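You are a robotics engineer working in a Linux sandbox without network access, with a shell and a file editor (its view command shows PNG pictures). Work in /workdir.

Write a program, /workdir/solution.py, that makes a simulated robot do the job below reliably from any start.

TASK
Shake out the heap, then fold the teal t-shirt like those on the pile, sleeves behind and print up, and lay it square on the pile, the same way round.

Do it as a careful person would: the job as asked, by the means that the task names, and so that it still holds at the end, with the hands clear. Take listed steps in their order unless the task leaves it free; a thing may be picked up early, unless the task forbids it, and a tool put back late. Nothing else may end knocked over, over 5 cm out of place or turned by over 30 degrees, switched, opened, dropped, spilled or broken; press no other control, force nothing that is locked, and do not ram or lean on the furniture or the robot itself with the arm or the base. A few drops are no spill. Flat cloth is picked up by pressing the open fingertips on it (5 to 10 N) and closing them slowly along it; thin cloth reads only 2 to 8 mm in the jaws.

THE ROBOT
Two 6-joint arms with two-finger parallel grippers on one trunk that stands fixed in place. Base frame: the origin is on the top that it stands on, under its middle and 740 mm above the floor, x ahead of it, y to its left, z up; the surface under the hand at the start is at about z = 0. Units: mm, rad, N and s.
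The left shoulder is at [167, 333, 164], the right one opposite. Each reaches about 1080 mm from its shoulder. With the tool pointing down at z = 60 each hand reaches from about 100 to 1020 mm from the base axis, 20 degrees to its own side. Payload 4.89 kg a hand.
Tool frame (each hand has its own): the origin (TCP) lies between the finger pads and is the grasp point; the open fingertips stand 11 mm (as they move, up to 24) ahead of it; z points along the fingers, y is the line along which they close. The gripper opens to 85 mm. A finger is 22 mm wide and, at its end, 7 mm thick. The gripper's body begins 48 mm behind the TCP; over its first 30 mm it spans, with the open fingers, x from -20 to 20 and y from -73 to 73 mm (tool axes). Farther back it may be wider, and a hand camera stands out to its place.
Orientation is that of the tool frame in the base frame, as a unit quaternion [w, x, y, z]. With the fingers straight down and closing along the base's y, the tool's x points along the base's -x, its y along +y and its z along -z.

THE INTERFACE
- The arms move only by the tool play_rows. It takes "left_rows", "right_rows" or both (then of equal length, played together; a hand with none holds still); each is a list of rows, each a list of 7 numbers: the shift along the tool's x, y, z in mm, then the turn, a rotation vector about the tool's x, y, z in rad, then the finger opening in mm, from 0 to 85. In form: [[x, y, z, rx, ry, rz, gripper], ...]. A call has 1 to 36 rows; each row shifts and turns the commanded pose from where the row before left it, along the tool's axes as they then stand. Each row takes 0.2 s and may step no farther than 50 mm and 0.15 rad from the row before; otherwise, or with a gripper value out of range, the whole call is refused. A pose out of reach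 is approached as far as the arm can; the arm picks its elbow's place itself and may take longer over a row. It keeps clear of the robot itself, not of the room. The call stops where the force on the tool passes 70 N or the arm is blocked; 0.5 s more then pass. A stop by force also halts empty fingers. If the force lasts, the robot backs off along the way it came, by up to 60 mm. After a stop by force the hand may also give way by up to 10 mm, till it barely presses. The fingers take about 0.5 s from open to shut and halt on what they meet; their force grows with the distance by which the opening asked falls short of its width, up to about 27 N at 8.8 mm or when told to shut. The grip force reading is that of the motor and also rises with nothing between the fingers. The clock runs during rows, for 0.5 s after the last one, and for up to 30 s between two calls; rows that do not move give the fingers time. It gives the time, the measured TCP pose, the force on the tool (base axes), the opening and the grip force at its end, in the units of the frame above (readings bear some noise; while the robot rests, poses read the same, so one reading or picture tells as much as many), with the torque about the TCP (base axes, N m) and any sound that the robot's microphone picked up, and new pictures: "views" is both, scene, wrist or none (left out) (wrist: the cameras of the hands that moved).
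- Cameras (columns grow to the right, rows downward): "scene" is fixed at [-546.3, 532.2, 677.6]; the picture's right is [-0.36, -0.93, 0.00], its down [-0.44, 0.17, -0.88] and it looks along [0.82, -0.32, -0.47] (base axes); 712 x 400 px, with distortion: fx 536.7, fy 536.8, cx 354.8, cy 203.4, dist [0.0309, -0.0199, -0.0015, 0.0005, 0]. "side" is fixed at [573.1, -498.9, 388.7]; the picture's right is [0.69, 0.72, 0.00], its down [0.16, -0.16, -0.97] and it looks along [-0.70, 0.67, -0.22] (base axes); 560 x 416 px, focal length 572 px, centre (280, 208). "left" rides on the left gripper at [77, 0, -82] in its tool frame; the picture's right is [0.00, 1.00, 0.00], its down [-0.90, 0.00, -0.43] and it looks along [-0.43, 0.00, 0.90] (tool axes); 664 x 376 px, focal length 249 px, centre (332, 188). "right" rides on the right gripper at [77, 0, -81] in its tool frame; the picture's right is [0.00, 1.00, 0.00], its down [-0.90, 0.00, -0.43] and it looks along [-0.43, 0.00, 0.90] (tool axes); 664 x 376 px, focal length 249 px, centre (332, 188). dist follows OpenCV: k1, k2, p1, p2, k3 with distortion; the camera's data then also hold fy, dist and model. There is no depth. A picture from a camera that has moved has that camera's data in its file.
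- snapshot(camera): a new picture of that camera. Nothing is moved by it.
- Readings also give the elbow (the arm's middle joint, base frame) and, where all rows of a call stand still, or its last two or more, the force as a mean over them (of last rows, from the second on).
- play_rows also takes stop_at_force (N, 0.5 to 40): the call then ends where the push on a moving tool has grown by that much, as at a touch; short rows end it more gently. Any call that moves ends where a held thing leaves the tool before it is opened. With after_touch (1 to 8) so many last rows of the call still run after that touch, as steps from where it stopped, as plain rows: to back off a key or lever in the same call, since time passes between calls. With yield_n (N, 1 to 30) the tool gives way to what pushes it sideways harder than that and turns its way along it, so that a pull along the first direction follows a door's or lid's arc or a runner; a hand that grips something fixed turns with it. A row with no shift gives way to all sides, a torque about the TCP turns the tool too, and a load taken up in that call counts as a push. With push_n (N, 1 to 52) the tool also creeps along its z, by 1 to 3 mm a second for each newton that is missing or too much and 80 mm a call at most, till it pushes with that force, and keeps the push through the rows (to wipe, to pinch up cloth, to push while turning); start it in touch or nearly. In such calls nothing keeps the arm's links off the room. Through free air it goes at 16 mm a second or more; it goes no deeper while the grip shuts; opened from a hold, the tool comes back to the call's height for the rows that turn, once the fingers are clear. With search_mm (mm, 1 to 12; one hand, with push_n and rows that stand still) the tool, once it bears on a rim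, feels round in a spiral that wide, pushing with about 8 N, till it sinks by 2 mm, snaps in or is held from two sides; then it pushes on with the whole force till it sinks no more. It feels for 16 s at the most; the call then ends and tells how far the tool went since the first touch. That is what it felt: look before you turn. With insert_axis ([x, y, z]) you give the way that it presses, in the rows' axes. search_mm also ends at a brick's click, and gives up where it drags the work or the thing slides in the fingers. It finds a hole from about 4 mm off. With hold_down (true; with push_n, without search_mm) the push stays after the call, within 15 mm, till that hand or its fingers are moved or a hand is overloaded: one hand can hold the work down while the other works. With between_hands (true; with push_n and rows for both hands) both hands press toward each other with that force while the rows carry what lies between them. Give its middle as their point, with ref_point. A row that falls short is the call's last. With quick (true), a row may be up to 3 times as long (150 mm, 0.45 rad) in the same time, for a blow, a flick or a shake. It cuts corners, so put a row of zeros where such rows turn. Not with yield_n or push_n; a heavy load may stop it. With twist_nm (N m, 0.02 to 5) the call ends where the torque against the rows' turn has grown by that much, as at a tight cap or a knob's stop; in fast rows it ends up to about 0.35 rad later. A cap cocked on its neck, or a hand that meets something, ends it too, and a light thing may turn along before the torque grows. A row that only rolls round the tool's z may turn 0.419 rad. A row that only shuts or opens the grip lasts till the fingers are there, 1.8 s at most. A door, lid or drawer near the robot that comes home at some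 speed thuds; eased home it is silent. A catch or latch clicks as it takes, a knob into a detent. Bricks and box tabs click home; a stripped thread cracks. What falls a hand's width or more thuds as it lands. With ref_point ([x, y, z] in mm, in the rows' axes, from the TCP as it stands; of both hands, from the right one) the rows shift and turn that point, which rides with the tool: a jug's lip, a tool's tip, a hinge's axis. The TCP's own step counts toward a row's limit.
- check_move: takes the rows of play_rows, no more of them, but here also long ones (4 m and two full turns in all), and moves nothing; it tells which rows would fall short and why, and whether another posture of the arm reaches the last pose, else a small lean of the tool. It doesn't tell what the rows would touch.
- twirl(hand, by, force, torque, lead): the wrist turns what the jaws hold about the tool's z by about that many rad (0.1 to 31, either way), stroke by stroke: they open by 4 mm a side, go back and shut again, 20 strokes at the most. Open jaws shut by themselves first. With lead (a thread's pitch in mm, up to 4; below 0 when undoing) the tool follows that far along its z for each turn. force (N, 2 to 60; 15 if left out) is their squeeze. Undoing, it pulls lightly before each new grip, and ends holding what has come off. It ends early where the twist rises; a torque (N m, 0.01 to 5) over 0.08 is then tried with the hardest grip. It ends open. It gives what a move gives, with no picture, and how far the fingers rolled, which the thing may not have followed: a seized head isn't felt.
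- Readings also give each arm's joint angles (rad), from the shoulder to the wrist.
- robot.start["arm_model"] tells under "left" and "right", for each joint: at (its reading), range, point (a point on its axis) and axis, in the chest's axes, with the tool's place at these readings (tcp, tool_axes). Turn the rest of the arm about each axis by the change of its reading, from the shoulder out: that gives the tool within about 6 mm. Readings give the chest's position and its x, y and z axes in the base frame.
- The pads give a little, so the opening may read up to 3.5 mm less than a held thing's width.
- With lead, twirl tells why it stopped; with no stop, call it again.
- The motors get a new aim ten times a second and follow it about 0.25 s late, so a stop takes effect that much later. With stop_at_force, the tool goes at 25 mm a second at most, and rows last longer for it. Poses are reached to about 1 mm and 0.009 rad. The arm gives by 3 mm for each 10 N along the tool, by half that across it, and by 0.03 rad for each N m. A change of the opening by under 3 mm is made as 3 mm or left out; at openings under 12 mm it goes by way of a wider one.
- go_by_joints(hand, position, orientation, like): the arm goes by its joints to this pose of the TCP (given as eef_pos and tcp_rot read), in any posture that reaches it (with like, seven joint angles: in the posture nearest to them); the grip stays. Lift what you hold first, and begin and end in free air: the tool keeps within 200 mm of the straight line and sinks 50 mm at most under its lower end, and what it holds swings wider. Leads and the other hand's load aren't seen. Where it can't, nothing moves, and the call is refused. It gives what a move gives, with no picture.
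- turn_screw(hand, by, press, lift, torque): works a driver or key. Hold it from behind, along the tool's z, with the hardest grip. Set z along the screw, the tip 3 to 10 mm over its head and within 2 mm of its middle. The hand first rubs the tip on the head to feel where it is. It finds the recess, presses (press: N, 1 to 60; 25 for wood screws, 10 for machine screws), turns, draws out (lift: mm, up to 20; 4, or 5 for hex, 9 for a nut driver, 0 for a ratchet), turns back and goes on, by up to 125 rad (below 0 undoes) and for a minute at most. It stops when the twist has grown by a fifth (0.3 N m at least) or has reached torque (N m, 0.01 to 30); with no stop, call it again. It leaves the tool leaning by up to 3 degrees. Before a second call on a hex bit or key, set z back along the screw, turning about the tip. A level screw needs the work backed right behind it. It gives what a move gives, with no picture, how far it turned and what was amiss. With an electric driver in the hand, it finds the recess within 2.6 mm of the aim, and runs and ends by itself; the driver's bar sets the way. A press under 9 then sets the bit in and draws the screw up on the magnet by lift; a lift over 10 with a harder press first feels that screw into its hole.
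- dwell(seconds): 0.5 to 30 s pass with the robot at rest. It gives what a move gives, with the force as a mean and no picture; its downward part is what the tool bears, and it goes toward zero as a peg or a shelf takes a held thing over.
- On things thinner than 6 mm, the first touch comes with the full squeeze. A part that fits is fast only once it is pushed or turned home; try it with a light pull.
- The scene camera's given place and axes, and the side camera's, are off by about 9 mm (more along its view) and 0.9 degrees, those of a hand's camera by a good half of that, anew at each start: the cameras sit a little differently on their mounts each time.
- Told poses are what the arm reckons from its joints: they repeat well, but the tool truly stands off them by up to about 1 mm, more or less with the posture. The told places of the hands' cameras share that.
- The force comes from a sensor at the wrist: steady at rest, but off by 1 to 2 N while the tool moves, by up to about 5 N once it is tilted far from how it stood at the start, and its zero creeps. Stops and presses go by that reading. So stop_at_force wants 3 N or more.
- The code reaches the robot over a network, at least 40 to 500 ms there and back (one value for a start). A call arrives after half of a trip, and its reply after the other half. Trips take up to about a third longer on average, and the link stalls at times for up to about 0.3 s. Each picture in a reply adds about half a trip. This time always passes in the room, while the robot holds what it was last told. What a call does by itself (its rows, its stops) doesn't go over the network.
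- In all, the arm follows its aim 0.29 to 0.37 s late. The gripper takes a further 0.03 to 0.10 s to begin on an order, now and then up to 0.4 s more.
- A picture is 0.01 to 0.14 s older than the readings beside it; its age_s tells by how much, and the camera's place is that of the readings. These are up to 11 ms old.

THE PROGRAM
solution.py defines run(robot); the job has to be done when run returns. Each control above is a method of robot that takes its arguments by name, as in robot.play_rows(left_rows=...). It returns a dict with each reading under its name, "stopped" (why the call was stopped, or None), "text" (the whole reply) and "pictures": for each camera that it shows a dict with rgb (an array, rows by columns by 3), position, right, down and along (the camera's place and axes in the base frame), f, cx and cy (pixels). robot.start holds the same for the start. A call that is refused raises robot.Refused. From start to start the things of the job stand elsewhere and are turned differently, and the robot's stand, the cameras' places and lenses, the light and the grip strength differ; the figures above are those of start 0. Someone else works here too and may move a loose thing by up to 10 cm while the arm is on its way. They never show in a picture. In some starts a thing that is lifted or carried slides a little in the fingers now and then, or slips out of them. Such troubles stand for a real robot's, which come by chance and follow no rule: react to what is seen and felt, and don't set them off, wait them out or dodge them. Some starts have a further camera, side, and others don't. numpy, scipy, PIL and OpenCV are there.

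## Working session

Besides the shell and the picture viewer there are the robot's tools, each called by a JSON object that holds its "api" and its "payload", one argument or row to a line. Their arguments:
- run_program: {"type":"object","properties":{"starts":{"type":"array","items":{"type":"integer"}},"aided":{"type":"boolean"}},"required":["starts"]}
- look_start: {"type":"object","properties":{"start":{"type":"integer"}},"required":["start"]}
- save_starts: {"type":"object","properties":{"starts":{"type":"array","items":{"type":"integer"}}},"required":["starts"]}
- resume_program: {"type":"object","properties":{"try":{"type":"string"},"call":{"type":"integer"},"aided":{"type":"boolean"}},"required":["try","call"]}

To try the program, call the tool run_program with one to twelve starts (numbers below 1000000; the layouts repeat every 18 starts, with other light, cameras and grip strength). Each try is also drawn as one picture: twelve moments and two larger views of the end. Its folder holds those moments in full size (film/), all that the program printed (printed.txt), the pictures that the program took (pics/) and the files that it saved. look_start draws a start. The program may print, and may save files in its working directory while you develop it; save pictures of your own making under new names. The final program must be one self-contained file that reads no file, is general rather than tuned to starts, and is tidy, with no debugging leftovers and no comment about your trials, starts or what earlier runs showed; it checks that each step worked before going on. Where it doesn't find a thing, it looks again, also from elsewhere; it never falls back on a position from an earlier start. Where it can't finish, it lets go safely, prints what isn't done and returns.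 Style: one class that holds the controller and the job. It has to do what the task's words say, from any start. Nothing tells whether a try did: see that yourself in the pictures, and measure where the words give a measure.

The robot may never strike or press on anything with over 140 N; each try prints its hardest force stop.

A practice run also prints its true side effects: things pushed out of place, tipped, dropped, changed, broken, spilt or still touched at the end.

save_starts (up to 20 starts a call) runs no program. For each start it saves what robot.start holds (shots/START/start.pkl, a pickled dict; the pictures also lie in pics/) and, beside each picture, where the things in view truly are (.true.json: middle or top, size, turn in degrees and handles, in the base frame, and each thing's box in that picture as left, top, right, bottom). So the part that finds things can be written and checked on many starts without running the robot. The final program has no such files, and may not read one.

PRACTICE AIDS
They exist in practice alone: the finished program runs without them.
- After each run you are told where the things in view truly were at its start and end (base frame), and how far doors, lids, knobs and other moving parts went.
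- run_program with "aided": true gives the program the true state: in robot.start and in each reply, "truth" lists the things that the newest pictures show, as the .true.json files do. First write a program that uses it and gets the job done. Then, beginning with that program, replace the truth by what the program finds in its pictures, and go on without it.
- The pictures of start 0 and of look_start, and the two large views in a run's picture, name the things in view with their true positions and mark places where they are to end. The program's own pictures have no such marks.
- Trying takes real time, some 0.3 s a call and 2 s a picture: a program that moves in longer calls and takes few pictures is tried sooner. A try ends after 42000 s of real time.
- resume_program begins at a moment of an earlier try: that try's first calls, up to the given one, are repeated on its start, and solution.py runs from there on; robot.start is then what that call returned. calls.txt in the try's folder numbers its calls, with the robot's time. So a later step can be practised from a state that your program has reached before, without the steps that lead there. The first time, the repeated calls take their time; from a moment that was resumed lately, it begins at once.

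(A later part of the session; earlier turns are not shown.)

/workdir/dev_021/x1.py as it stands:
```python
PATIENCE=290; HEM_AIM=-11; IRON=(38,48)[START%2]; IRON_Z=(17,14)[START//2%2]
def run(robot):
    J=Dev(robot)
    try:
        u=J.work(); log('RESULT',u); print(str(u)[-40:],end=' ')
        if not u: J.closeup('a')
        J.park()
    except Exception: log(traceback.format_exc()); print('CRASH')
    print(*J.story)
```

```bash
cd /workdir; ls; ls dev; wc -l dev/*.py solution.py; cat dev/x1.py; cat dev/build.sh
```

```text
dev
dev_011
dev_015
dev_020
dev_021
pics
runs
shots
solution.py
start0
tmp
a_arm.py
b_see.py
base.py
build.sh
c_shirt.py
close.py
core.py
d_job.py
dev.py
e1.py
e2.py
e3.py
e4.py
e5.py
e6.py
e7.py
ends.py
fake.py
hems.py
hooks.py
kin.py
looks.py
mont.py
snap.py
spans.py
stages.py
viz.py
x1.py
x2.py
x3.py
x4.py
   470 dev/a_arm.py
   313 dev/b_see.py
   131 dev/base.py
   167 dev/c_shirt.py
     9 dev/close.py
   371 dev/core.py
   425 dev/d_job.py
    85 dev/dev.py
    12 dev/e1.py
    13 dev/e2.py
    31 dev/e3.py
    78 dev/e4.py
    28 dev/e5.py
   107 dev/e6.py
    15 dev/e7.py
    20 dev/ends.py
    30 dev/fake.py
    14 dev/hems.py
    21 dev/hooks.py
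    33 dev/kin.py
    43 dev/looks.py
    13 dev/mont.py
    11 dev/snap.py
    17 dev/spans.py
    31 dev/stages.py
    26 dev/viz.py
     9 dev/x1.py
    10 dev/x2.py
    15 dev/x3.py
    29 dev/x4.py
  1469 solution.py
  4046 total
PATIENCE=400; HEM_AIM=-18; IRON=36; IRON_Z=16; WIND=0.15; MOST_LEAN=30
def run(robot):
    J=Dev(robot)
    try:
        u=J.work(); log('RESULT',u); print(str(u)[-40:],end=' ')
        if not u: J.closeup('a')
        J.park()
    except Exception: log(traceback.format_exc()); print('CRASH')
    print(*J.story)
cd /workdir; cat dev/a_arm.py dev/b_see.py dev/c_shirt.py dev/d_job.py dev/dev.py dev/$1.py > solution.py
```

```bash
cd /workdir; cat dev/a_arm.py
```

```text
"""Shakes out a heaped t-shirt, folds it and lays it on the pile of folded ones.

A hand's pose is [x, y, z, yaw, lean x, lean y, opening]: the place of the shut fingertips (mm), the turn
about the vertical and the way the fingers point off straight down (degrees), and the finger opening (mm).
Pictures are spread over a grid on the table, on which all things are found.
"""
import itertools
from contextlib import suppress
from functools import partial
from types import SimpleNamespace

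import cv2
import numpy as np
from scipy.optimize import least_squares
from scipy.spatial.transform import Rotation

HANDS = ("left", "right")
SIDE = {"left": 1.0, "right": -1.0}
X, Y, Z, YAW, LEAN_X, LEAN_Y, GRIP = range(7)
LEAN, TURNS = slice(LEAN_X, GRIP), slice(YAW, GRIP)
TIP = 24.0
BERTH = np.array([-5] * 13 + [0] * 10 + [42] * 7 + [0] * 3)
CELL = 2.0
GRID_X, GRID_Y = np.meshgrid(np.arange(0, 860, CELL), np.arange(-640, 780, CELL), indexing="ij")
# Half of the flat shirt's outline: distance down from the top of the neck, and sideways from the middle (mm).
OUTLINE = np.array([(16, 0), (11, 35), (0, 55), (43, 153), (116, 274), (208, 222), (199, 178), (270, 177), (484, 173), (484, 0)], float)
NAPE, NECK, SHOULDER, CUFF, ARMPIT, WAIST, HEM, HEM_MIDDLE = 0, 2, 3, 4, 6, 7, 8, 9
LENGTH, WIDTH, LAYER = OUTLINE[HEM, 0], 2 * OUTLINE[HEM, 1], 1.3
CUFF_SPAN = 512.0


def unit(v):
    v = np.asarray(v, float)
    return v / max(np.linalg.norm(v), 1e-9)


def across(v):
    return np.array([-v[1], v[0]])


def heading(degrees):
    return np.array([np.cos(np.radians(degrees)), np.sin(np.radians(degrees))])


def bearing(v):
    return np.degrees(np.arctan2(v[1], v[0]))


def wrap(angle, near=0.0, period=360.0):
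    return (angle - near + period / 2) % period - period / 2 + near


def apart(a, b):
    return np.linalg.norm(np.asarray(a)[..., :2] - np.asarray(b)[..., :2], axis=-1)


class Trouble(Exception):
    """A step did not come out as planned."""


# An outline that makes no sense shows as one of the last two.
MISHAPS = (Trouble, ValueError, IndexError)


class ShirtFolder:
    def __init__(self, robot):
        self.robot = robot
        self.state = robot.start
        self.base = {h: np.array(robot.start["arm_model"][h]["point"][0][:2], float) for h in HANDS}
        self.grip = {h: min(85.0, self.width(h)) for h in HANDS}
        self.random = np.random.default_rng(0)
        self.mount = {h: np.zeros(6) for h in HANDS}
        self.wall, self.shelf = 700.0, 690.0
        self.clutter = np.zeros(GRID_X.shape, bool)
        self.free = np.full(GRID_X.shape, 999.0)
        self.clutter_top = 62.0
        self.pile = None
        self.middle = 60.0
        self.site = None
        self.held = []
        self.history = []
        self.span = 0.0

    # ------------------------------------------------------------------ the arms' model

    @staticmethod
    def rotations(poses):
        poses = np.atleast_2d(poses)
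        zero = np.zeros(len(poses))
        lean = Rotation.from_rotvec(np.radians(np.column_stack([poses[:, LEAN_Y], -poses[:, LEAN_X], zero])))
        spin = Rotation.from_rotvec(np.radians(np.column_stack([zero, zero, poses[:, YAW]])))
        return (lean * spin).as_matrix() @ np.diag([-1.0, 1.0, -1.0])

    @staticmethod
    def retreat(opening):
        """How far the open fingertips stand behind the shut ones."""
        return 57.0 * (1 - np.sqrt(1 - (max(opening / 2 - 5, 0) / 57.0) ** 2))

    def width(self, hand):
        return self.state[hand + "_grip_width"]

    def force(self, hand):
        return np.array(self.state[hand + "_ft_force"], float)

    def pose(self, hand):
        w, x, y, z = self.state[hand + "_tcp_rot"]
        rot = Rotation.from_quat([x, y, z, w]).as_matrix()
        tip = np.array(self.state[hand + "_eef_pos"], float) + TIP * rot[:, 2]
        lean = unit(rot[:2, 2]) * np.degrees(np.arccos(np.clip(-rot[2, 2], -1, 1)))
        upright = Rotation.from_rotvec(np.radians([-lean[1], lean[0], 0])).as_matrix() @ rot
        joints = np.degrees(self.state[hand + "_joint angles"])
        yaw = wrap(bearing(-upright[:2, 0]), SIDE[hand] * (joints[-1] - joints[0]))
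        return np.array([*tip, yaw, *lean, self.grip[hand]])

    def poses(self):
        return {h: self.pose(h) for h in HANDS}

    def skeleton(self, hand, poses):
        """Spheres that wrap the arm at these poses, and how far each pose is from a limit or a thing (mm)."""
        poses = np.atleast_2d(poses)
        side, up = SIDE[hand], np.array([0.0, 0.0, 1.0])
        tx, ty, tz = np.moveaxis(self.rotations(poses), 2, 0)
        tip = poses[:, :3]
        wrist = tip - (242 + TIP) * tz
        foot = np.array([*self.base[hand], 164.0])
        offset = wrist - foot
        rho = np.hypot(offset[:, 0], offset[:, 1])
        pan = np.arctan2(offset[:, 1], offset[:, 0]) + side * np.arcsin(np.minimum(134 / rho, 1))
        out = np.column_stack([np.cos(pan), np.sin(pan), 0 * pan])
        inward = side * np.cross(out, up)
        link = side * np.cross(inward, tz)
        link /= np.linalg.norm(link, axis=1, keepdims=True)
        knuckle = wrist - 100 * link
        r, h = ((knuckle - foot) * out).sum(1), knuckle[:, 2] - foot[2]
        span = np.hypot(r, h)
        rise = np.arctan2(r, h) - np.arccos(np.clip((425 ** 2 + span ** 2 - 392 ** 2) / (850 * span), -1, 1))
        elbow = foot + 425 * (np.sin(rise)[:, None] * out + np.cos(rise)[:, None] * up)
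        cuff, shoulder = knuckle - 127 * inward, foot + 138 * inward
        roll = wrap(np.degrees(np.arctan2((link * ty).sum(1), -(link * tx).sum(1))), np.degrees(pan) - poses[:, YAW])
        half = poses[:, GRIP, None] / 2
        tool = [(tip - 9 * tz + k * (half + 3) * ty, 13) for k in (-1, 1)]
        tool += [(tip - 55 * tz + k * (20 + 0.8 * half) * ty, 21) for k in (-1, 1)]
        tool += [(tip - 80 * tz + k * (16 + 0.7 * half) * ty, 30) for k in (-1, 1)]
        tool += [(tip - 112 * tz + 84 * tx, 34), (tip - 135 * tz + 50 * tx, 22)]
        tool += [(tip - d * tz, 44) for d in (135, 180, 225, 275)] + [(wrist - 50 * link, 44)]
        fore = [(knuckle - 10 * link, 46), (knuckle - 65 * inward, 44), (cuff, 48)]
        fore += [(cuff + (elbow - cuff) * t, 42 + 14 * t) for t in (0.17, 0.34, 0.5, 0.67, 0.84, 1.0)]
        upper = [(elbow + 70 * inward, 60), (elbow + 145 * inward, 62)]
        upper += [(shoulder + (elbow - foot) * t, 48) for t in (0.17, 0.34, 0.5, 0.67, 0.84)]
        upper += [(shoulder + 10 * inward, 64), (foot + 70 * inward, 62), (foot + 0 * out, 64), (foot - 110 * up + 0 * out, 76)]
        parts = tool + fore + upper
        centres = np.stack([c for c, _ in parts], 1)
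        radii = np.array([r for _, r in parts], float)
        n, m = len(tool), len(tool) + len(fore)
        own = np.minimum(self.gap(centres[:, :n + 1], radii[:n + 1], centres[:, m + 2:], (radii + 0.5 * BERTH)[m + 2:]),
                         self.gap(centres[:, :n - 1], radii[:n - 1], centres[:, n + 3:m], radii[n + 3:m]))
        own = np.minimum(own, self.gap(centres[:, 6:8], radii[6:8], centres[:, n + 2:n + 3], radii[n + 2:n + 3]))
        post = np.array([[[-0.08 * z, 0.0, z] for z in range(40, 960, 70)]])
        things = np.hypot(self.lookup(self.free, centres[:, :n]).clip(0), np.maximum(centres[:, :n, 2] - self.clutter_top, 0))
        margins = [own - 12, 808 - span, span - 165, rho - 175, 3 * (168 - np.abs(roll)),
                   self.gap(centres[:, :m + 2], radii[:m + 2], post, np.full(post.shape[1], 50.0)) - 10,
                   (things - radii[:n]).min(1), (centres[:, 2:m, 2] - radii[2:m]).min(1),
                   self.wall - 8 - (centres[..., 0] + radii).max(1),
                   self.shelf - 8 - (centres[..., 1] + radii).max(1)]
        return centres, radii + BERTH, np.min(margins, 0)

    @staticmethod
    def gap(a, ra, b, rb):
        distance = np.linalg.norm(a[..., :, None, :] - b[..., None, :, :], axis=-1)
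        return (distance - ra[:, None] - rb).min((-1, -2))

    def room(self, poses):
        """The room (mm) of the left arm, of the right arm and between the two, at each pair of poses."""
        (a, ra, ma), (b, rb, mb) = (self.skeleton(h, poses[h]) for h in HANDS)
        return np.array(np.broadcast_arrays(ma, mb, self.gap(a, ra, b, rb) - 15))

    def clearance(self, tracks):
        """The least room that the arms have along these waypoints, a tight first one left aside."""
        room = self.room(self.sample(tracks, 45.0, 12.0))
        return (room[:, 1:] - np.minimum(room[:, :1], 0)).min()

    def ease(self, tracks, others=None, wanted=11.0):
        """These waypoints with the hands turned and leant just as far as it takes to give the arms room."""
        tracks = {h: np.array(t, float) for h, t in tracks.items()}
        still = {h: (others or self.poses())[h] for h in HANDS if h not in tracks}
        scale = np.array([22.0, 11.0, 11.0])
        best = np.zeros((len(tracks), 3))
        for i in range(len(next(iter(tracks.values())))):
            before = best
            off_base = np.array([[0, *unit(self.base[h] - t[i, :2]) * max(270 - apart(t[i], self.base[h]), 0) / 60] for h, t in tracks.items()])
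            for spread in (0.0, 1.6, 1.1, 0.7, 0.45, 0.3, 0.18):
                tries = best + spread * self.random.normal(size=(70 if spread else 3, *best.shape))
                tries[:3] = best, 0.5 * best, off_base
                poses = {h: t[i] + np.pad(tries[:, k] * scale, ((0, 0), (3, 1))) for k, (h, t) in enumerate(tracks.items())}
                lack = np.maximum(wanted - self.room({**still, **poses}), 0)
                cost = (lack ** 2).sum(0) / 5 + (tries ** 2 + 0.6 * (tries - before) ** 2).sum((1, 2))
                best = tries[cost.argmin()]
                if cost.min() < 1.5:
                    break
            for k, track in enumerate(tracks.values()):
                track[i, TURNS] += best[k] * scale
        return {h: list(t) for h, t in tracks.items()}

    # ------------------------------------------------------------------ motion

    def complete(self, tracks, start=None):
        """Both hands' waypoints from where they stand; a hand with none, or with fewer, holds still."""
        count = max(len(t) for t in tracks.values())
        full = {}
        for hand, pose in (start or self.poses()).items():
            track = [pose, *tracks.get(hand, [])]
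            full[hand] = np.array(track + track[-1:] * (count + 1 - len(track)), float)
        return full

    @staticmethod
    def sample(tracks, step, turn):
        change = np.array([np.diff(t, axis=0) for t in tracks.values()])
        spin, tilt = np.abs(change[..., YAW]), np.linalg.norm(change[..., LEAN], axis=2)
        swing = np.sqrt(spin ** 2 + tilt ** 2 + 0.8 * spin * tilt)
        length = np.linalg.norm(change[..., :3], axis=2) + TIP * np.radians(tilt + 0.6 * spin)
        counts = np.ceil(np.maximum(length / step, swing / turn).max(0) - 1e-6).clip(1).astype(int)
        times = np.concatenate([[0]] + [i + np.arange(1, n + 1) / n for i, n in enumerate(counts)])
        return {h: np.column_stack([np.interp(times, np.arange(len(t)), c) for c in t.T]) for h, t in tracks.items()}

    def rows(self, tracks, step, turn):
        rows = {}
        for hand, poses in self.sample(tracks, step, turn).items():
            rot = self.rotations(poses)
            tcp = poses[:, :3] - TIP * rot[:, :, 2]
            shift = np.einsum("nji,nj->ni", rot[:-1], np.diff(tcp, axis=0))
            twist = Rotation.from_matrix(rot[:-1].transpose(0, 2, 1) @ rot[1:]).as_rotvec()
            rows[hand + "_rows"] = np.column_stack([shift, twist, poses[1:, GRIP].clip(0, 85)]).tolist()
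        return rows

    def permitted(self, tracks):
        """Whether the robot itself finds these waypoints in reach."""
        full = self.complete(tracks)
        for step in (80, 120, 200, 400):
            rows = self.rows(full, step, step / 4)
            if len(rows["left_rows"]) <= 36:
                break
        try:
            reply = self.robot.check_move(**{k: v[:36] for k, v in rows.items()})
        except self.robot.Refused:
            return True
        return not any("fall short" in key for key in reply)

    def play(self, tracks, step=110.0, turn=20.0, views="none", check=True, **options):
        """Moves the hands through their waypoints, `step` mm and `turn` degrees a row at most."""
        full = self.complete(tracks)
        if check and self.clearance(full) < -8:
            raise Trouble("no clear way for the arms")
        if step > 48 or turn > 8:
            options["quick"] = True
        rows = self.rows({h: full[h] for h in tracks}, step, turn)
        count = len(next(iter(rows.values())))
        for first in range(0, count, 36):
            part = {k: v[first:first + 36] for k, v in rows.items()}
            self.send(**part, views=views if first + 36 >= count else "none", **options)
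            if self.state["stopped"]:
                break
        if self.state["stopped"] and "stop_at_force" not in options:
            raise Trouble(self.state["stopped"])
        if not options.keys() & {"stop_at_force", "push_n"}:
            if any(np.linalg.norm(self.pose(h)[:3] - full[h][-1, :3]) > 25 for h in tracks):
                raise Trouble("a hand fell short")

    def send(self, **call):
        try:
            self.state = self.robot.play_rows(**call)
        except self.robot.Refused as refusal:
            raise Trouble(f"a move was refused: {refusal}") from None
        self.grip.update({h: call[h + "_rows"][-1][-1] for h in HANDS if h + "_rows" in call})

    @staticmethod
    def vary(pose, shift=(), z=None, grip=None):
        pose = np.array(pose, float)
        pose[:len(shift)] += shift
        if z is not None:
            pose[Z] = z
        if grip is not None:
            pose[GRIP] = grip
        return pose

    def rest(self, hand):
        return np.array([420, 40 + 400 * SIDE[hand], 380, 0, 0, 0, 85.0])

    def route(self, goals, height=150.0, patience=0):
        """A clear way to these poses that crosses the table no lower than `height`, or None."""
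        now = self.poses()
        lift = {h: self.vary(now[h], z=max(now[h][Z], 60)) for h in goals}
        rise = {h: self.vary(now[h], z=max(now[h][Z], height)) for h in goals}
        over = {h: self.vary(goals[h], z=max(goals[h][Z], height)) for h in goals}
        home = {h: np.array([450, 30 + 300 * SIDE[h], 300, -20 * SIDE[h], 0, 0, now[h][GRIP]]) for h in goals}

        def detour(start):
            noise = [60, 60, 60, 25, 12, 12, 0] * self.random.normal(size=(len(goals), 7))
            via = {h: start[h] + (home[h] - start[h]) * self.random.random() + n for h, n in zip(goals, noise)}
            return {h: self.vary(pose, z=max(pose[Z], height)) for h, pose in via.items()}

        def ways():
            for stops in ([rise, over], [rise, home, over], [lift, over], [lift, home, over]):
                for order in [(None,) * 2] + list(itertools.product(goals, repeat=2)):
                    way = [stops[0]]
                    for start, end, first in zip(stops, stops[1:], order):
                        way += [{h: end[h] if first in (None, h) else start[h] for h in goals}, end]
                    yield way + [goals]
            for _ in range(patience):
                yield [lift, detour(rise), detour(over), over, goals]

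        refusals = 0
        for way in ways():
            way = [b for a, b in zip([now] + way, way) if any(np.abs(a[h] - b[h]).max() > 0.5 for h in goals)] or [goals]
            tracks = {h: [stop[h] for stop in way] for h in goals}
            if self.clearance(self.complete(tracks)) >= -3:
                if self.permitted(tracks):
                    return tracks
                refusals += 1
                if refusals > 3 + patience / 20:
                    break
        return None

    def travel(self, goals, views="none"):
        for tries_left in (1, 0):
            way = self.route(goals, 150 if tries_left else 260, patience=600)
            try:
                if way is None:
                    raise Trouble("no clear way for the arms")
                return self.play(way, step=130, turn=24, views=views)
            except Trouble:
                if not tries_left:
                    raise

    # ------------------------------------------------------------------ grasping

    @staticmethod
    def corner_spot(corner, depth=16.0, opening=38.0, floor=0.0):
        """A place to gather a corner: the jaws close across it."""
        return SimpleNamespace(point=corner.point - depth * corner.outward, outward=corner.outward, opening=opening, layers=0, floor=floor)

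    @staticmethod
    def edge_spot(edge, outward, layers, depth, beyond=7.0, floor=0.0):
        """A place to take all layers of an edge: one finger pins them `depth` inside it, the other sweeps them in."""
        return SimpleNamespace(point=edge - depth * outward, outward=outward, opening=depth + beyond, layers=layers, floor=floor)

    def closing(self, spot, grasp, opening):
        """The pose at this opening on the way to a grasp, with the fingertips touching."""
        pose = self.vary(grasp, grip=opening)
        sideways = np.radians(np.linalg.norm(grasp[LEAN]))
        pose[Z] = spot.floor + 10 * np.sin(sideways) - self.retreat(opening) * np.cos(sideways)
        if spot.layers:
            gap = max(opening, 2.4 * LAYER * spot.layers - 3)
            tilt = np.arcsin(max(LAYER * spot.layers - 1.5, 0) / (gap + 7))
            pose[:2] += gap / 2 * np.cos(tilt) * spot.outward
            pose[Z] += LAYER * spot.layers - gap / 2 * np.sin(tilt)
            pose[LEAN] -= np.degrees(tilt) * spot.outward
        return pose

    def grasp_options(self, hand, spot):
        """Postures in which this hand can pinch at the spot, the spheres round the arm in each, and their cost."""
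        poses, cost = [], []
        pan = bearing(spot.point - self.base[hand]) + 15 * SIDE[hand]
        swings, leans = ((0, 12, -12), (0, 6, -6, 13, -13, 22, -22)) if spot.layers else ((0, 22, -22), (0, 12, -12, 24, -24, 36, -36))
        for flip, swing, lean in itertools.product((0, 180), swings, leans):
            yaw = wrap(bearing(spot.outward) + 90 * bool(spot.layers) + flip + swing, pan)
            poses.append([*(spot.point + 8 * np.sign(lean) * heading(yaw)), 0, yaw, *(lean * heading(yaw)), 0])
            cost.append((abs(lean) + abs(swing) * 1.2) * (2 if spot.layers else 1) + abs(yaw - pan) / 12)
        starts = np.array([self.closing(spot, np.array(pose), spot.opening) for pose in poses])
        centres, radii, margin = self.skeleton(hand, starts)
        keep = (margin > 0) & (self.skeleton(hand, starts + [0, 0, 60, 0, 0, 0, 0])[2] > 0)
        return np.array(poses)[keep], centres[keep], radii, (np.array(cost) - np.minimum(margin, 24) / 3)[keep]

    def plan_grasp(self, spots, sequel):
        """Picks hands and postures for pinching at the spots so that the moves after it are possible too.

        sequel(shut, spot_of) gives those moves' waypoints from the poses of the shut hands, or None.
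        """
        choices = []
        for order in itertools.permutations(HANDS, len(spots)):
            options = [self.grasp_options(h, spot) for h, spot in zip(order, spots)]
            if any(len(option[0]) == 0 for option in options):
                continue
            reach = sum(apart(spot.point, self.base[h]) for h, spot in zip(order, spots)) / 15
            if len(order) == 1:
                choices += [(cost + reach, order, [pose]) for pose, cost in zip(options[0][0], options[0][3])]
                continue
            (pa, a, ra, ca), (pb, b, rb, cb) = options
            room = self.gap(a[:, None], ra, b[None], rb) - 12
            choices += [(ca[i] + cb[j] + reach - min(room[i, j], 30) / 3, order, [pa[i], pb[j]]) for i, j in np.argwhere(room > 0)]
        tried = []
        cramped = any(self.lookup(self.free, spot.point) < 45 and spot.floor < 30 for spot in spots)
        rise = self.clutter_top + 18 if cramped else 22
        for _, order, poses in sorted(choices, key=lambda choice: choice[0]):
            yaws = np.array([pose[YAW] for pose in poses])
            if sum(order == o and np.abs(yaws - y).max() < 90 for o, y in tried) >= 2:
                continue
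            tried.append((order, yaws))
            grasps, spot_of = dict(zip(order, poses)), dict(zip(order, spots))
            after = sequel({h: self.closing(spot_of[h], grasps[h], 0) for h in order}, spot_of)
            hover = {h: self.vary(self.closing(spot_of[h], grasps[h], spot_of[h].opening), (0, 0, rise)) if h in grasps
                     else self.rest(h) for h in HANDS}
            after = after and self.ease(after, hover)
            way = after and self.clearance(self.complete(after, hover)) > -3 and self.route(hover, patience=40)
            if way and self.permitted({h: way[h] + after.get(h, []) for h in HANDS}):
                return SimpleNamespace(grasps=grasps, spot_of=spot_of, way=way, tracks=after)
        return None

    def pinch(self, plan, press=7.0):
        """Sets the open fingertips down on the planned spots and closes them along the cloth."""
        self.play(plan.way, step=130, turn=24)
        strokes = {h: np.array([self.closing(spot, plan.grasps[h], spot.opening * part) for part in (1, 1, 0.8, 0.6, 0.4, 0.2, 0, 0)])
                   for h, spot in plan.spot_of.items()}
        high = list(strokes)
        for _ in range(2):
            self.play({h: [self.vary(strokes[h][0], (0, 0, -1))] for h in high}, step=5.5, turn=8, check=False, stop_at_force=6)
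            high = [h for h in strokes if self.pose(h)[Z] > strokes[h][0, Z] + 3 and self.force(h)[Z] < 2]
            if not high:
                break
        for hand, stroke in strokes.items():
            above = self.pose(hand)[Z] - stroke[0, Z]
            if above > 22:
                raise Trouble("something lies under the fingers")
            stroke[:, Z] += above
            stroke[::2, :2] += 1.3 * heading(stroke[0, YAW])
        self.play({h: list(stroke) for h, stroke in strokes.items()}, step=40, turn=8, check=False, push_n=press)
        self.check_hold(strokes)

    def check_hold(self, hands):
        if min(self.width(h) for h in hands) < 0.8:
            raise Trouble("the fingers hold no cloth")

    def release(self, wipes, gap=26.0):
        """Opens the fingers, draws each hand off along its wipe, which smooths the pinched bit, and lifts it."""
        tracks = {}
        for hand, wipe in wipes.items():
            now = self.vary(self.pose(hand), grip=self.width(hand) + gap)
            rise = gap / 2 * abs(np.radians(now[LEAN]) @ across(heading(now[YAW])))
            tracks[hand] = [self.vary(now, (*wipe * part, rise + z)) for part, z in ((0.3, 0), (0.6, 1), (0.8, 3), (1, 12), (1, 45))]
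        if self.clearance(self.complete(tracks)) < -3:
            tracks = self.ease(tracks)
        self.play(tracks, step=45, turn=8, check=False)

    def trail(self, hand, yaw):
        """Waypoints that raise what one hand holds and draw it out across the middle of the table."""
        side = SIDE[hand]
        return [[430, self.middle - 130 * side, 570, yaw, 20, -20 * side, 0], [470, self.middle - 230 * side, 540, yaw, 20, -25 * side, 0],
                [520, self.middle + 150 * side, 70, yaw, 0, 0, 0], [530, self.middle + 200 * side, 22, yaw, 0, 0, 0]]

    def set_down(self):
        """Brings cloth that hangs from the hands down onto the middle of the table."""
        now = self.poses()
        holding = [h for h in HANDS if self.grip[h] < 10 and self.width(h) > 0.8 and now[h][Z] > 140]
        choices = [{h: [self.vary(now[h], z=110)] for h in holding}] * bool(holding)
        if len(holding) == 1:
            choices.insert(0, {h: self.trail(h, now[h][YAW]) if h in holding else [self.rest(h)] * 4 for h in HANDS})
        for tracks in map(self.ease, choices):
            if self.clearance(self.complete(tracks)) > -5 and self.permitted(tracks):
                return self.play(tracks, step=70)

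    def let_go(self):
        """Lowers whatever is held, opens the hands and lifts them clear."""
        with suppress(Trouble):
            self.set_down()
        shut = {h: [self.vary(pose, (0, 0, 4 * i), grip=40) for i in (1, 2, 3)] for h, pose in self.poses().items() if pose[GRIP] < 10}
        if shut:
            with suppress(Trouble):
                self.play(shut, step=40, turn=8, check=False)
        with suppress(Trouble):
            back = {h: self.rotations(pose)[0, :, Z] * min(pose[Z] - 160, 0) for h, pose in self.poses().items()}
            self.play(self.ease({h: [self.vary(self.pose(h), back[h])] for h in HANDS}), step=45, turn=8, check=False)
```

```bash
cd /workdir; cat dev/b_see.py
```

```text
    # ------------------------------------------------------------------ cameras

    def picture(self, hand):
        """The hand camera's newest picture, with its place corrected for the way it sits on its mount."""
        raw = self.state["pictures"][hand]
        axes = np.column_stack([raw["right"], raw["down"], raw["along"]])
        return SimpleNamespace(hand=hand, rgb=raw["rgb"], f=raw["f"], centre=np.array([raw["cx"], raw["cy"]]),
                               place=np.array(raw["position"], float) + axes @ self.mount[hand][:3],
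                               axes=axes @ Rotation.from_rotvec(self.mount[hand][3:]).as_matrix())

    def photograph(self, goals):
        """Moves the open hands to these poses, or as near as there is room, and takes their pictures."""
        goals = self.ease({h: [[*goals[h], 85.0] if h in goals else self.rest(h)] for h in HANDS})
        self.travel({h: goals[h][0] for h in HANDS}, views="wrist")
        for hand in HANDS:
            if hand not in self.state["pictures"]:
                self.state["pictures"][hand] = self.robot.snapshot(camera=hand)["pictures"][hand]
        return {h: self.picture(h) for h in HANDS}

    @staticmethod
    def past_fingers(u, v):
        """Whether these directions of a hand camera pass its open fingers."""
        return (v < 0.12) | ((np.abs(u) < 0.26) & (v < 0.6)) | (v < 0.12 + 0.6 * (np.abs(u) - 0.64))

    def features(self, picture):
        grey = cv2.cvtColor(picture.rgb, cv2.COLOR_RGB2GRAY).astype(np.float32)
        grey = (255 * np.sqrt(grey / np.percentile(grey, 97)).clip(0, 1)).astype(np.uint8)
        points, marks = cv2.SIFT_create(0, 4, 0.012, 12, 1.4, True).detectAndCompute(grey, None)
        uv = (np.array([p.pt for p in points]) + 0.5 - picture.centre) / picture.f
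        keep = self.past_fingers(uv[:, 0], uv[:, 1] + 0.03)
        rays = np.column_stack([uv, np.ones(len(uv))])[keep]
        return SimpleNamespace(rays=rays / np.linalg.norm(rays, axis=1, keepdims=True),
                               marks=np.sqrt(marks / marks.sum(1, keepdims=True))[keep],
                               sizes=np.array([p.size for p in points])[keep])

    @staticmethod
    def meeting(a, ray_a, b, ray_b):
        """By what angle two rays miss each other, how far along each they come closest, and their angle's sine."""
        normal = np.cross(ray_a, ray_b)
        sine = np.maximum(np.linalg.norm(normal, axis=-1), 1e-6)
        far_a, far_b = ((np.cross(b - a, ray) * normal).sum(-1) / sine ** 2 for ray in (ray_b, ray_a))
        return ((b - a) * normal).sum(-1) / sine / np.maximum(np.hypot(far_a, far_b), 1), far_a, far_b, sine

    def calibrate(self, pictures):
        """Finds how the hand cameras sit on their mounts, from the marks that several pictures share."""
        found, matches = [self.features(p) for p in pictures], []
        for i, j in itertools.combinations(range(len(pictures)), 2):
            a, b = found[i], found[j]
            ray_a, ray_b = (a.rays @ pictures[i].axes.T)[:, None], (b.rays @ pictures[j].axes.T)[None]
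            miss, far_a, far_b, sine = self.meeting(pictures[i].place, ray_a, pictures[j].place, ray_b)
            point = pictures[i].place + far_a[..., None] * ray_a
            likely = (np.abs(miss) < 0.04) & (np.minimum(far_a, far_b) > 100) & (np.maximum(far_a, far_b) < 1100)
            likely &= (sine > 0.15) & (point[..., Z] > -40) & ((point[..., Z] < 170) | (point[..., Y] > self.shelf))
            likely &= np.minimum(*(apart(point, self.base[h]) for h in HANDS)) > 130
            likely &= np.abs(np.log(np.abs(a.sizes[:, None] * far_a / (b.sizes * far_b + 1e-9)) + 1e-9)) < 0.43
            unlike = np.where(likely, np.sqrt(np.maximum(2 - 2 * a.marks @ b.marks.T, 0)), 2)
            best, two = unlike.argmin(1), np.partition(unlike, 1, axis=1)
            sure = (unlike.argmin(0)[best] == np.arange(len(best))) & (two[:, 0] < np.minimum(0.42, 0.8 * two[:, 1]))
            matches += [(i, j, *a.rays[p], *b.rays[best[p]], np.hypot(a.sizes[p], b.sizes[best[p]])) for p in np.flatnonzero(sure)]
        if len(matches) < 60:
            return
        matches = np.array(matches)
        i, j = matches[:, :2].T.astype(int)
        places, axes = np.array([p.place for p in pictures]), np.array([p.axes for p in pictures])
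        owner, usual = [HANDS.index(p.hand) for p in pictures], np.array([4.5] * 3 + [0.008] * 3)

        def misses(guess):
            mount = (guess.reshape(2, 6) * usual)[owner]
            turned = axes @ Rotation.from_rotvec(mount[:, 3:]).as_matrix()
            moved = places + np.einsum("nij,nj->ni", axes, mount[:, :3])
            miss = self.meeting(moved[i], np.einsum("nij,nj->ni", turned[i], matches[:, 2:5]),
                                moved[j], np.einsum("nij,nj->ni", turned[j], matches[:, 5:8]))[0]
            return miss / np.hypot(0.0012, 0.00018 * matches[:, 8])

        guess = np.zeros(12)
        for tolerance in np.geomspace(18, 2, 12):
            weights = 1 / (1 + (misses(guess) / tolerance) ** 2)
            guess = least_squares(lambda g: np.r_[misses(g) * weights, g], guess, max_nfev=5).x
        self.mount = dict(zip(HANDS, guess.reshape(2, 6) * usual))
        for picture in pictures:
            picture.place = picture.place + picture.axes @ self.mount[picture.hand][:3]
            picture.axes = picture.axes @ Rotation.from_rotvec(self.mount[picture.hand][3:]).as_matrix()

    def plan_view(self, picture, z):
        """The picture spread over the grid at height z, white-balanced on the table, and where it is valid."""
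        local = (np.stack([GRID_X, GRID_Y, np.full_like(GRID_X, z)], -1) - picture.place) @ picture.axes
        uv = local[..., :2] / np.maximum(local[..., 2:], 1.0)
        pixel = (picture.centre + picture.f * uv - 0.5).astype(np.float32)
        valid = (pixel > 0).all(-1) & (pixel < np.array(picture.rgb.shape[1::-1]) - 1).all(-1)
        valid &= self.past_fingers(uv[..., 0], uv[..., 1])
        view = cv2.remap(cv2.GaussianBlur(picture.rgb.astype(np.float32), (0, 0), 0.6), pixel, None, cv2.INTER_LINEAR)
        sample = view[valid & (GRID_X > 100) & (GRID_X < 720) & (np.abs(GRID_Y) < 470)][::7]
        grey = sample[np.ptp(sample, axis=1) < 0.3 * sample.max(1)]
        return view / np.maximum(np.median(grey if len(grey) > 200 else sample, axis=0), 1), valid

    @staticmethod
    def colours(view):
        """How teal and how warm (the print's orange and yellow) each cell is, from 0 to 1."""
        r, g, b = np.moveaxis(view, -1, 0)
        teal = np.clip((g - r) / (g + r + 0.06) / 0.27, 0, 1) * (b < 1.16 * g + 0.02)
        warm = np.clip(((r - b) / (r + b + 0.06) - 0.1) / 0.3, 0, 1) * (r > 0.55)
        return teal, warm

    def merge(self, pictures, z=2.0, skip_pile=False):
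        """What these pictures together show at height z: cloth, the print's warm colours, and the colour of each cell."""
        total, layers = 0, 0
        for picture in pictures:
            view, valid = self.plan_view(picture, z)
            if skip_pile:
                rim = self.box(self.pile, 14)
                shade = picture.place[:2] + (rim - picture.place[:2]) * (picture.place[Z] - z) / (picture.place[Z] - self.pile.top)
                valid &= ~self.filled(np.vstack([rim, shade]))
            teal, warm = self.colours(view)
            weight = valid / (apart(np.stack([GRID_X, GRID_Y], -1), picture.place) ** 2 + 250.0 ** 2) ** 2 * 1e11
            total, layers = total + weight, layers + np.dstack([np.maximum(teal, warm), warm, view]) * weight[..., None]
        mean = layers / np.maximum(total, 1e-9)[..., None]
        table = (GRID_X > 20) & (GRID_X < self.wall) & (GRID_Y < 590) & (GRID_Y > -580)
        return SimpleNamespace(cloth=(mean[..., 0] > 0.55) & table, warm=(mean[..., 1] > 0.4) & table, seen=total > 0, colour=mean[..., 2:])

    # ------------------------------------------------------------------ shapes on the grid

    @staticmethod
    def index(points):
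        return np.round((np.asarray(points)[..., :2] - [GRID_X[0, 0], GRID_Y[0, 0]]) / CELL).astype(int)

    def lookup(self, grid, points):
        index = self.index(points).clip(0, np.array(grid.shape) - 1)
        return grid[index[..., 0], index[..., 1]]

    def filled(self, points):
        hull = cv2.convexHull(self.index(points)[:, ::-1].astype(np.int32))
        return cv2.fillConvexPoly(np.zeros(GRID_X.shape, np.uint8), hull, 1) > 0

    @staticmethod
    def box(shape, margin=0.0):
        return np.array([shape.centre + i * (shape.length / 2 + margin) * shape.axis + j * (shape.width / 2 + margin) * across(shape.axis)
                         for i, j in ((1, 1), (1, -1), (-1, -1), (-1, 1))])

    @staticmethod
    def blobs(mask, least=4000.0):
        mask = cv2.morphologyEx(mask.astype(np.uint8), cv2.MORPH_OPEN, cv2.getStructuringElement(cv2.MORPH_CROSS, (3, 3)))
        mask = cv2.morphologyEx(mask, cv2.MORPH_CLOSE, np.ones((3, 3), np.uint8))
        contours = cv2.findContours(mask, cv2.RETR_EXTERNAL, cv2.CHAIN_APPROX_NONE)[0]
        found = [cv2.drawContours(np.zeros_like(mask), [c], 0, 1, -1) > 0 for c in contours if cv2.contourArea(c) * CELL ** 2 > least]
        return sorted(found, key=lambda blob: -blob.sum())

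    @staticmethod
    def cells(mask):
        return np.column_stack([GRID_X[mask], GRID_Y[mask]])

    @staticmethod
    def distance(mask):
        """How far each cell is from the mask (mm)."""
        return CELL * np.minimum(cv2.distanceTransform((~mask).astype(np.uint8), cv2.DIST_L2, 5), 999)

    @staticmethod
    def outline(mask):
        contours = cv2.findContours(mask.astype(np.uint8), cv2.RETR_EXTERNAL, cv2.CHAIN_APPROX_NONE)[0]
        return max(contours, key=len)[:, 0, ::-1] * CELL + [GRID_X[0, 0], GRID_Y[0, 0]]

    def corners(self, mask, radius=36.0):
        """The outline's jutting points, each with its outward direction and the share of cloth round it."""
        rim, inside = self.outline(mask), self.cells(mask)
        disc = cv2.getStructuringElement(cv2.MORPH_ELLIPSE, (2 * int(radius / CELL) + 1,) * 2).astype(np.float32)
        share = self.lookup(cv2.filter2D(mask.astype(np.float32), -1, disc / disc.sum()), rim)
        found = []
        for i in np.argsort(share):
            if share[i] < 0.44 and all(apart(rim[i], corner.point) > 45 for corner in found):
                outward = unit(rim[i] - inside[apart(inside, rim[i]) < 45].mean(0))
                found.append(SimpleNamespace(point=rim[i], outward=outward, share=share[i]))
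        return found

    def rectangle(self, mask, towards):
        """The rectangle that the mask fills, with its axis as near to `towards` as it goes."""
        points = self.cells(mask)
        angle = wrap(cv2.minAreaRect(points.astype(np.float32))[2], bearing(towards), 90)
        axis = heading(angle)
        (back, front), (right, left) = (np.percentile(points @ way, (1.5, 98.5)) for way in (axis, across(axis)))
        length, width = (front - back) / 0.97, (left - right) / 0.97
        return SimpleNamespace(centre=axis * (back + front) / 2 + across(axis) * (left + right) / 2, axis=axis,
                               length=length, width=width, fill=len(points) * CELL ** 2 / (length * width))

    # ------------------------------------------------------------------ the workplace

    def survey(self):
        """Looks over the table from several sides: sets the cameras right and finds the wall, the pile and other things."""
        stations = [((380, 280, 490, 0, -20, 0), (380, -150, 490, 0, -20, 0)),
                    ((330, 330, 330, -80, 0, 0), (430, -60, 300, -100, 0, 0)),
                    ((480, 200, 400, -165, 10, 0), (480, -220, 330, -150, 0, 0)),
                    ((430, 160, 260, -100, 0, 15), (360, -280, 400, 60, 0, 0)),
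                    ((400, 200, 330, 80, 0, 0), (520, -130, 300, 165, 0, 0)),
                    ((450, 300, 490, 0, -9, 0), (450, -200, 490, 0, -9, 0))]
        views = [self.photograph(dict(zip(HANDS, station))) for station in stations]
        self.calibrate([picture for view in views for picture in view.values()])
        self.wall = self.find_wall(views[-1].values())
        self.measure_clutter(self.find_clutter(views[-1]["left"]))
        self.find_pile([views[0], views[-1]])
        self.choose_site()

    def find_wall(self, pictures):
        """Where the table ends ahead: the nearest line across it at which the colour changes."""
        changes = []
        for picture in pictures:
            view, valid = self.plan_view(picture, 0.0)
            strip = np.abs(GRID_Y[0] - picture.place[Y]) < 140
            shade = np.median(np.log(view[:, strip] + 0.02), axis=1)
            step = np.abs(shade[6:] - shade[:-6]).sum(1) + 4 * np.abs((shade[6:] - shade[:-6]) @ [1, 0, -1])
            changes.append(step * valid[3:-3, strip].all(1))
        change = np.min(changes, 0) * (GRID_X[3:-3, 0] > 640)
        return GRID_X[3 + np.argmax(change > 0.6 * change.max()), 0] if change.max() > 0.12 else 730.0

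    def find_clutter(self, picture):
        """The part of the table that is taken: from the first sharp edge on its left side outward."""
        view, valid = self.plan_view(picture, 55.0)
        shade = cv2.GaussianBlur(np.log(view.mean(-1) + 0.05).astype(np.float32), (0, 0), 1.3)
        slope = np.hypot(*np.gradient(shade))
        cloth = self.distance(np.maximum(*self.colours(view)) > 0.7) < 30
        edges = (slope > 0.035) & (self.distance(~valid) > 8) & ~cloth & (GRID_Y > 150) & (GRID_X < self.wall - 70)
        _, labels, stats, _ = cv2.connectedComponentsWithStats(edges.astype(np.uint8))
        edges &= stats[:, 2:4].max(1)[labels] * CELL > 50
        taken = np.maximum.accumulate(edges | (GRID_Y > 600), axis=1)
        nearest = np.argmax(valid.any(1)) + 12
        taken[:nearest] |= taken[nearest]
        return cv2.morphologyEx(taken.astype(np.uint8), cv2.MORPH_CLOSE, np.ones((61, 1), np.uint8)) > 0

    def measure_clutter(self, rough):
        """Measures what stands on the table's left side from right above its edge."""
        edge = GRID_Y[rough & (GRID_X > 250)].min()
        picture = self.photograph({"left": (440, min(edge + 30, 500), 490, 0, -9, 0)})["left"]
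        self.clutter = self.find_clutter(picture) | (self.distance(~rough) > 25)

    def find_pile(self, views):
        """Finds the squarest printed block of cloth in these pairs of pictures, and measures it from above."""
        best, choice = 0.0, None
        for view in views:
            plan = self.merge([view["right"]], 60.0)
            for blob in self.blobs(plan.cloth, 25000):
                score = self.rectangle(blob, (1, 0)).fill + 0.2 * ((plan.warm & blob).sum() > 250)
                if score > best + 0.03:
                    best, choice = score, self.cells(blob).mean(0)
        if choice is None or not self.measure_pile(choice):
            raise Trouble("the pile can't be made out")

    def view_block(self, near):
        """The printed block of cloth near this place, measured from above, or None if no print shows there."""
        pictures = self.photograph({"right": (near[X] + 115, near[Y], 420, 0, -18, 0),
                                    "left": (near[X] + 115, near[Y] + 330, 420, 0, -18, -14)})
        close, rays = self.distance(self.filled(np.array([near]))) < 250, []
        for picture in pictures.values():
            plan = self.merge([picture], 60.0)
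            blob = max(self.blobs(plan.cloth & close) or [close], key=lambda b: (b & (self.distance(~close) > 150)).sum())
            if (plan.warm & blob).sum() < 150:
                return None
            rays += [picture.place, unit(np.array([*self.cells(plan.warm & blob).mean(0), 60.0]) - picture.place)]
        mark = rays[0] + self.meeting(*rays)[1] * rays[1]
        plan = self.merge([pictures["right"]], mark[Z] - 8)
        blob = min(self.blobs(plan.cloth) or [close], key=lambda b: self.lookup(self.distance(b), mark))
        block = self.rectangle(blob, self.cells(blob).mean(0) - mark[:2])
        block.top, block.mark, block.cells, block.printed = mark[Z], mark[:2], self.cells(blob), (plan.warm & blob).sum()
        return block

    def measure_pile(self, near):
        """Measures the pile from above; returns whether it showed as a clean block with nothing new on top."""
        for _ in range(3):
            pile = self.view_block(near)
            if pile and apart(pile.centre, near) < 45:
                was = self.pile or pile
                if pile.fill > 0.85 and max(pile.top - was.top, pile.length - was.length, pile.width - was.width) < 10:
                    self.pile, self.clutter_top = pile, max(pile.top, 60.0)
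                    return True
            near = pile.centre if pile else near + self.random.normal(0, 30, 2)
        return False

    def follow_things(self, pictures):
        """Measures the pile and the other things anew if the pictures show that they have been moved."""
        rough, plan = self.find_clutter(pictures["left"]), self.merge([pictures["right"]], self.pile.top)
        moved = (rough & (self.free > 25) & (GRID_X > 250)).sum() * CELL ** 2 > 2000
        if moved:
            self.measure_clutter(rough)
        if self.lookup(plan.seen & (self.distance(plan.cloth) > 6), self.box(self.pile, -16)).any():
            moved |= self.measure_pile(self.pile.centre)
        if moved:
            self.choose_site()

    def choose_site(self):
        """Picks where the shirt is to be folded: lengthwise, clear of the other things and within both hands' reach."""
        taken = self.clutter | self.filled(self.box(self.pile))
        self.free = self.distance(taken) - 5
        room = self.distance(taken) - self.distance(~taken)
        x, y, angle = (a.ravel() for a in np.meshgrid(np.arange(130, 270, 8), np.arange(-60, 300, 4), np.arange(-32, 33, 2)))
        down = heading(angle).T

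        def place(u, v):
            return np.column_stack([x, y]) + u * down + v * across(down.T).T

        def lack(need, have):
            return np.maximum(need - have, 0) ** 2

        cost = 0.6 * np.abs(angle) + lack(230, x) / 300
        for hand, other in (HANDS, HANDS[::-1]):
            side = SIDE[hand]
            rim = [*self.pattern([(side, NECK, HEM)])[0], complex(LENGTH + 40, side * WIDTH / 2)]
            nearest = np.min([self.lookup(room, place(point.real, point.imag)) for point in rim], 0)
            cuff, hem = place(130, 266 * side), place(460, side * WIDTH / 2)
            cost += lack(24, nearest) / 2 + lack(60, nearest) / 150
            cost += sum(np.minimum(lack(52, self.lookup(room, spot)) / 20, 15) for spot in (cuff, hem))
            cost += lack(35, self.wall - place(LENGTH + 32, 262 * side)[:, X]) / 15
            cost += lack(apart(hem, self.base[other]), 890) / 100 + lack(270, apart(cuff, self.base[hand])) / 100
        best = cost.argmin()
        self.site = SimpleNamespace(top=place(0, 0)[best], down=down[best])
        first, last = self.index((300, self.pile.centre[Y])), self.index((600, 0))
        self.middle = self.pile.centre[Y] + CELL * np.argmax(room[first[X]:last[X], first[Y]:].min(0))
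```

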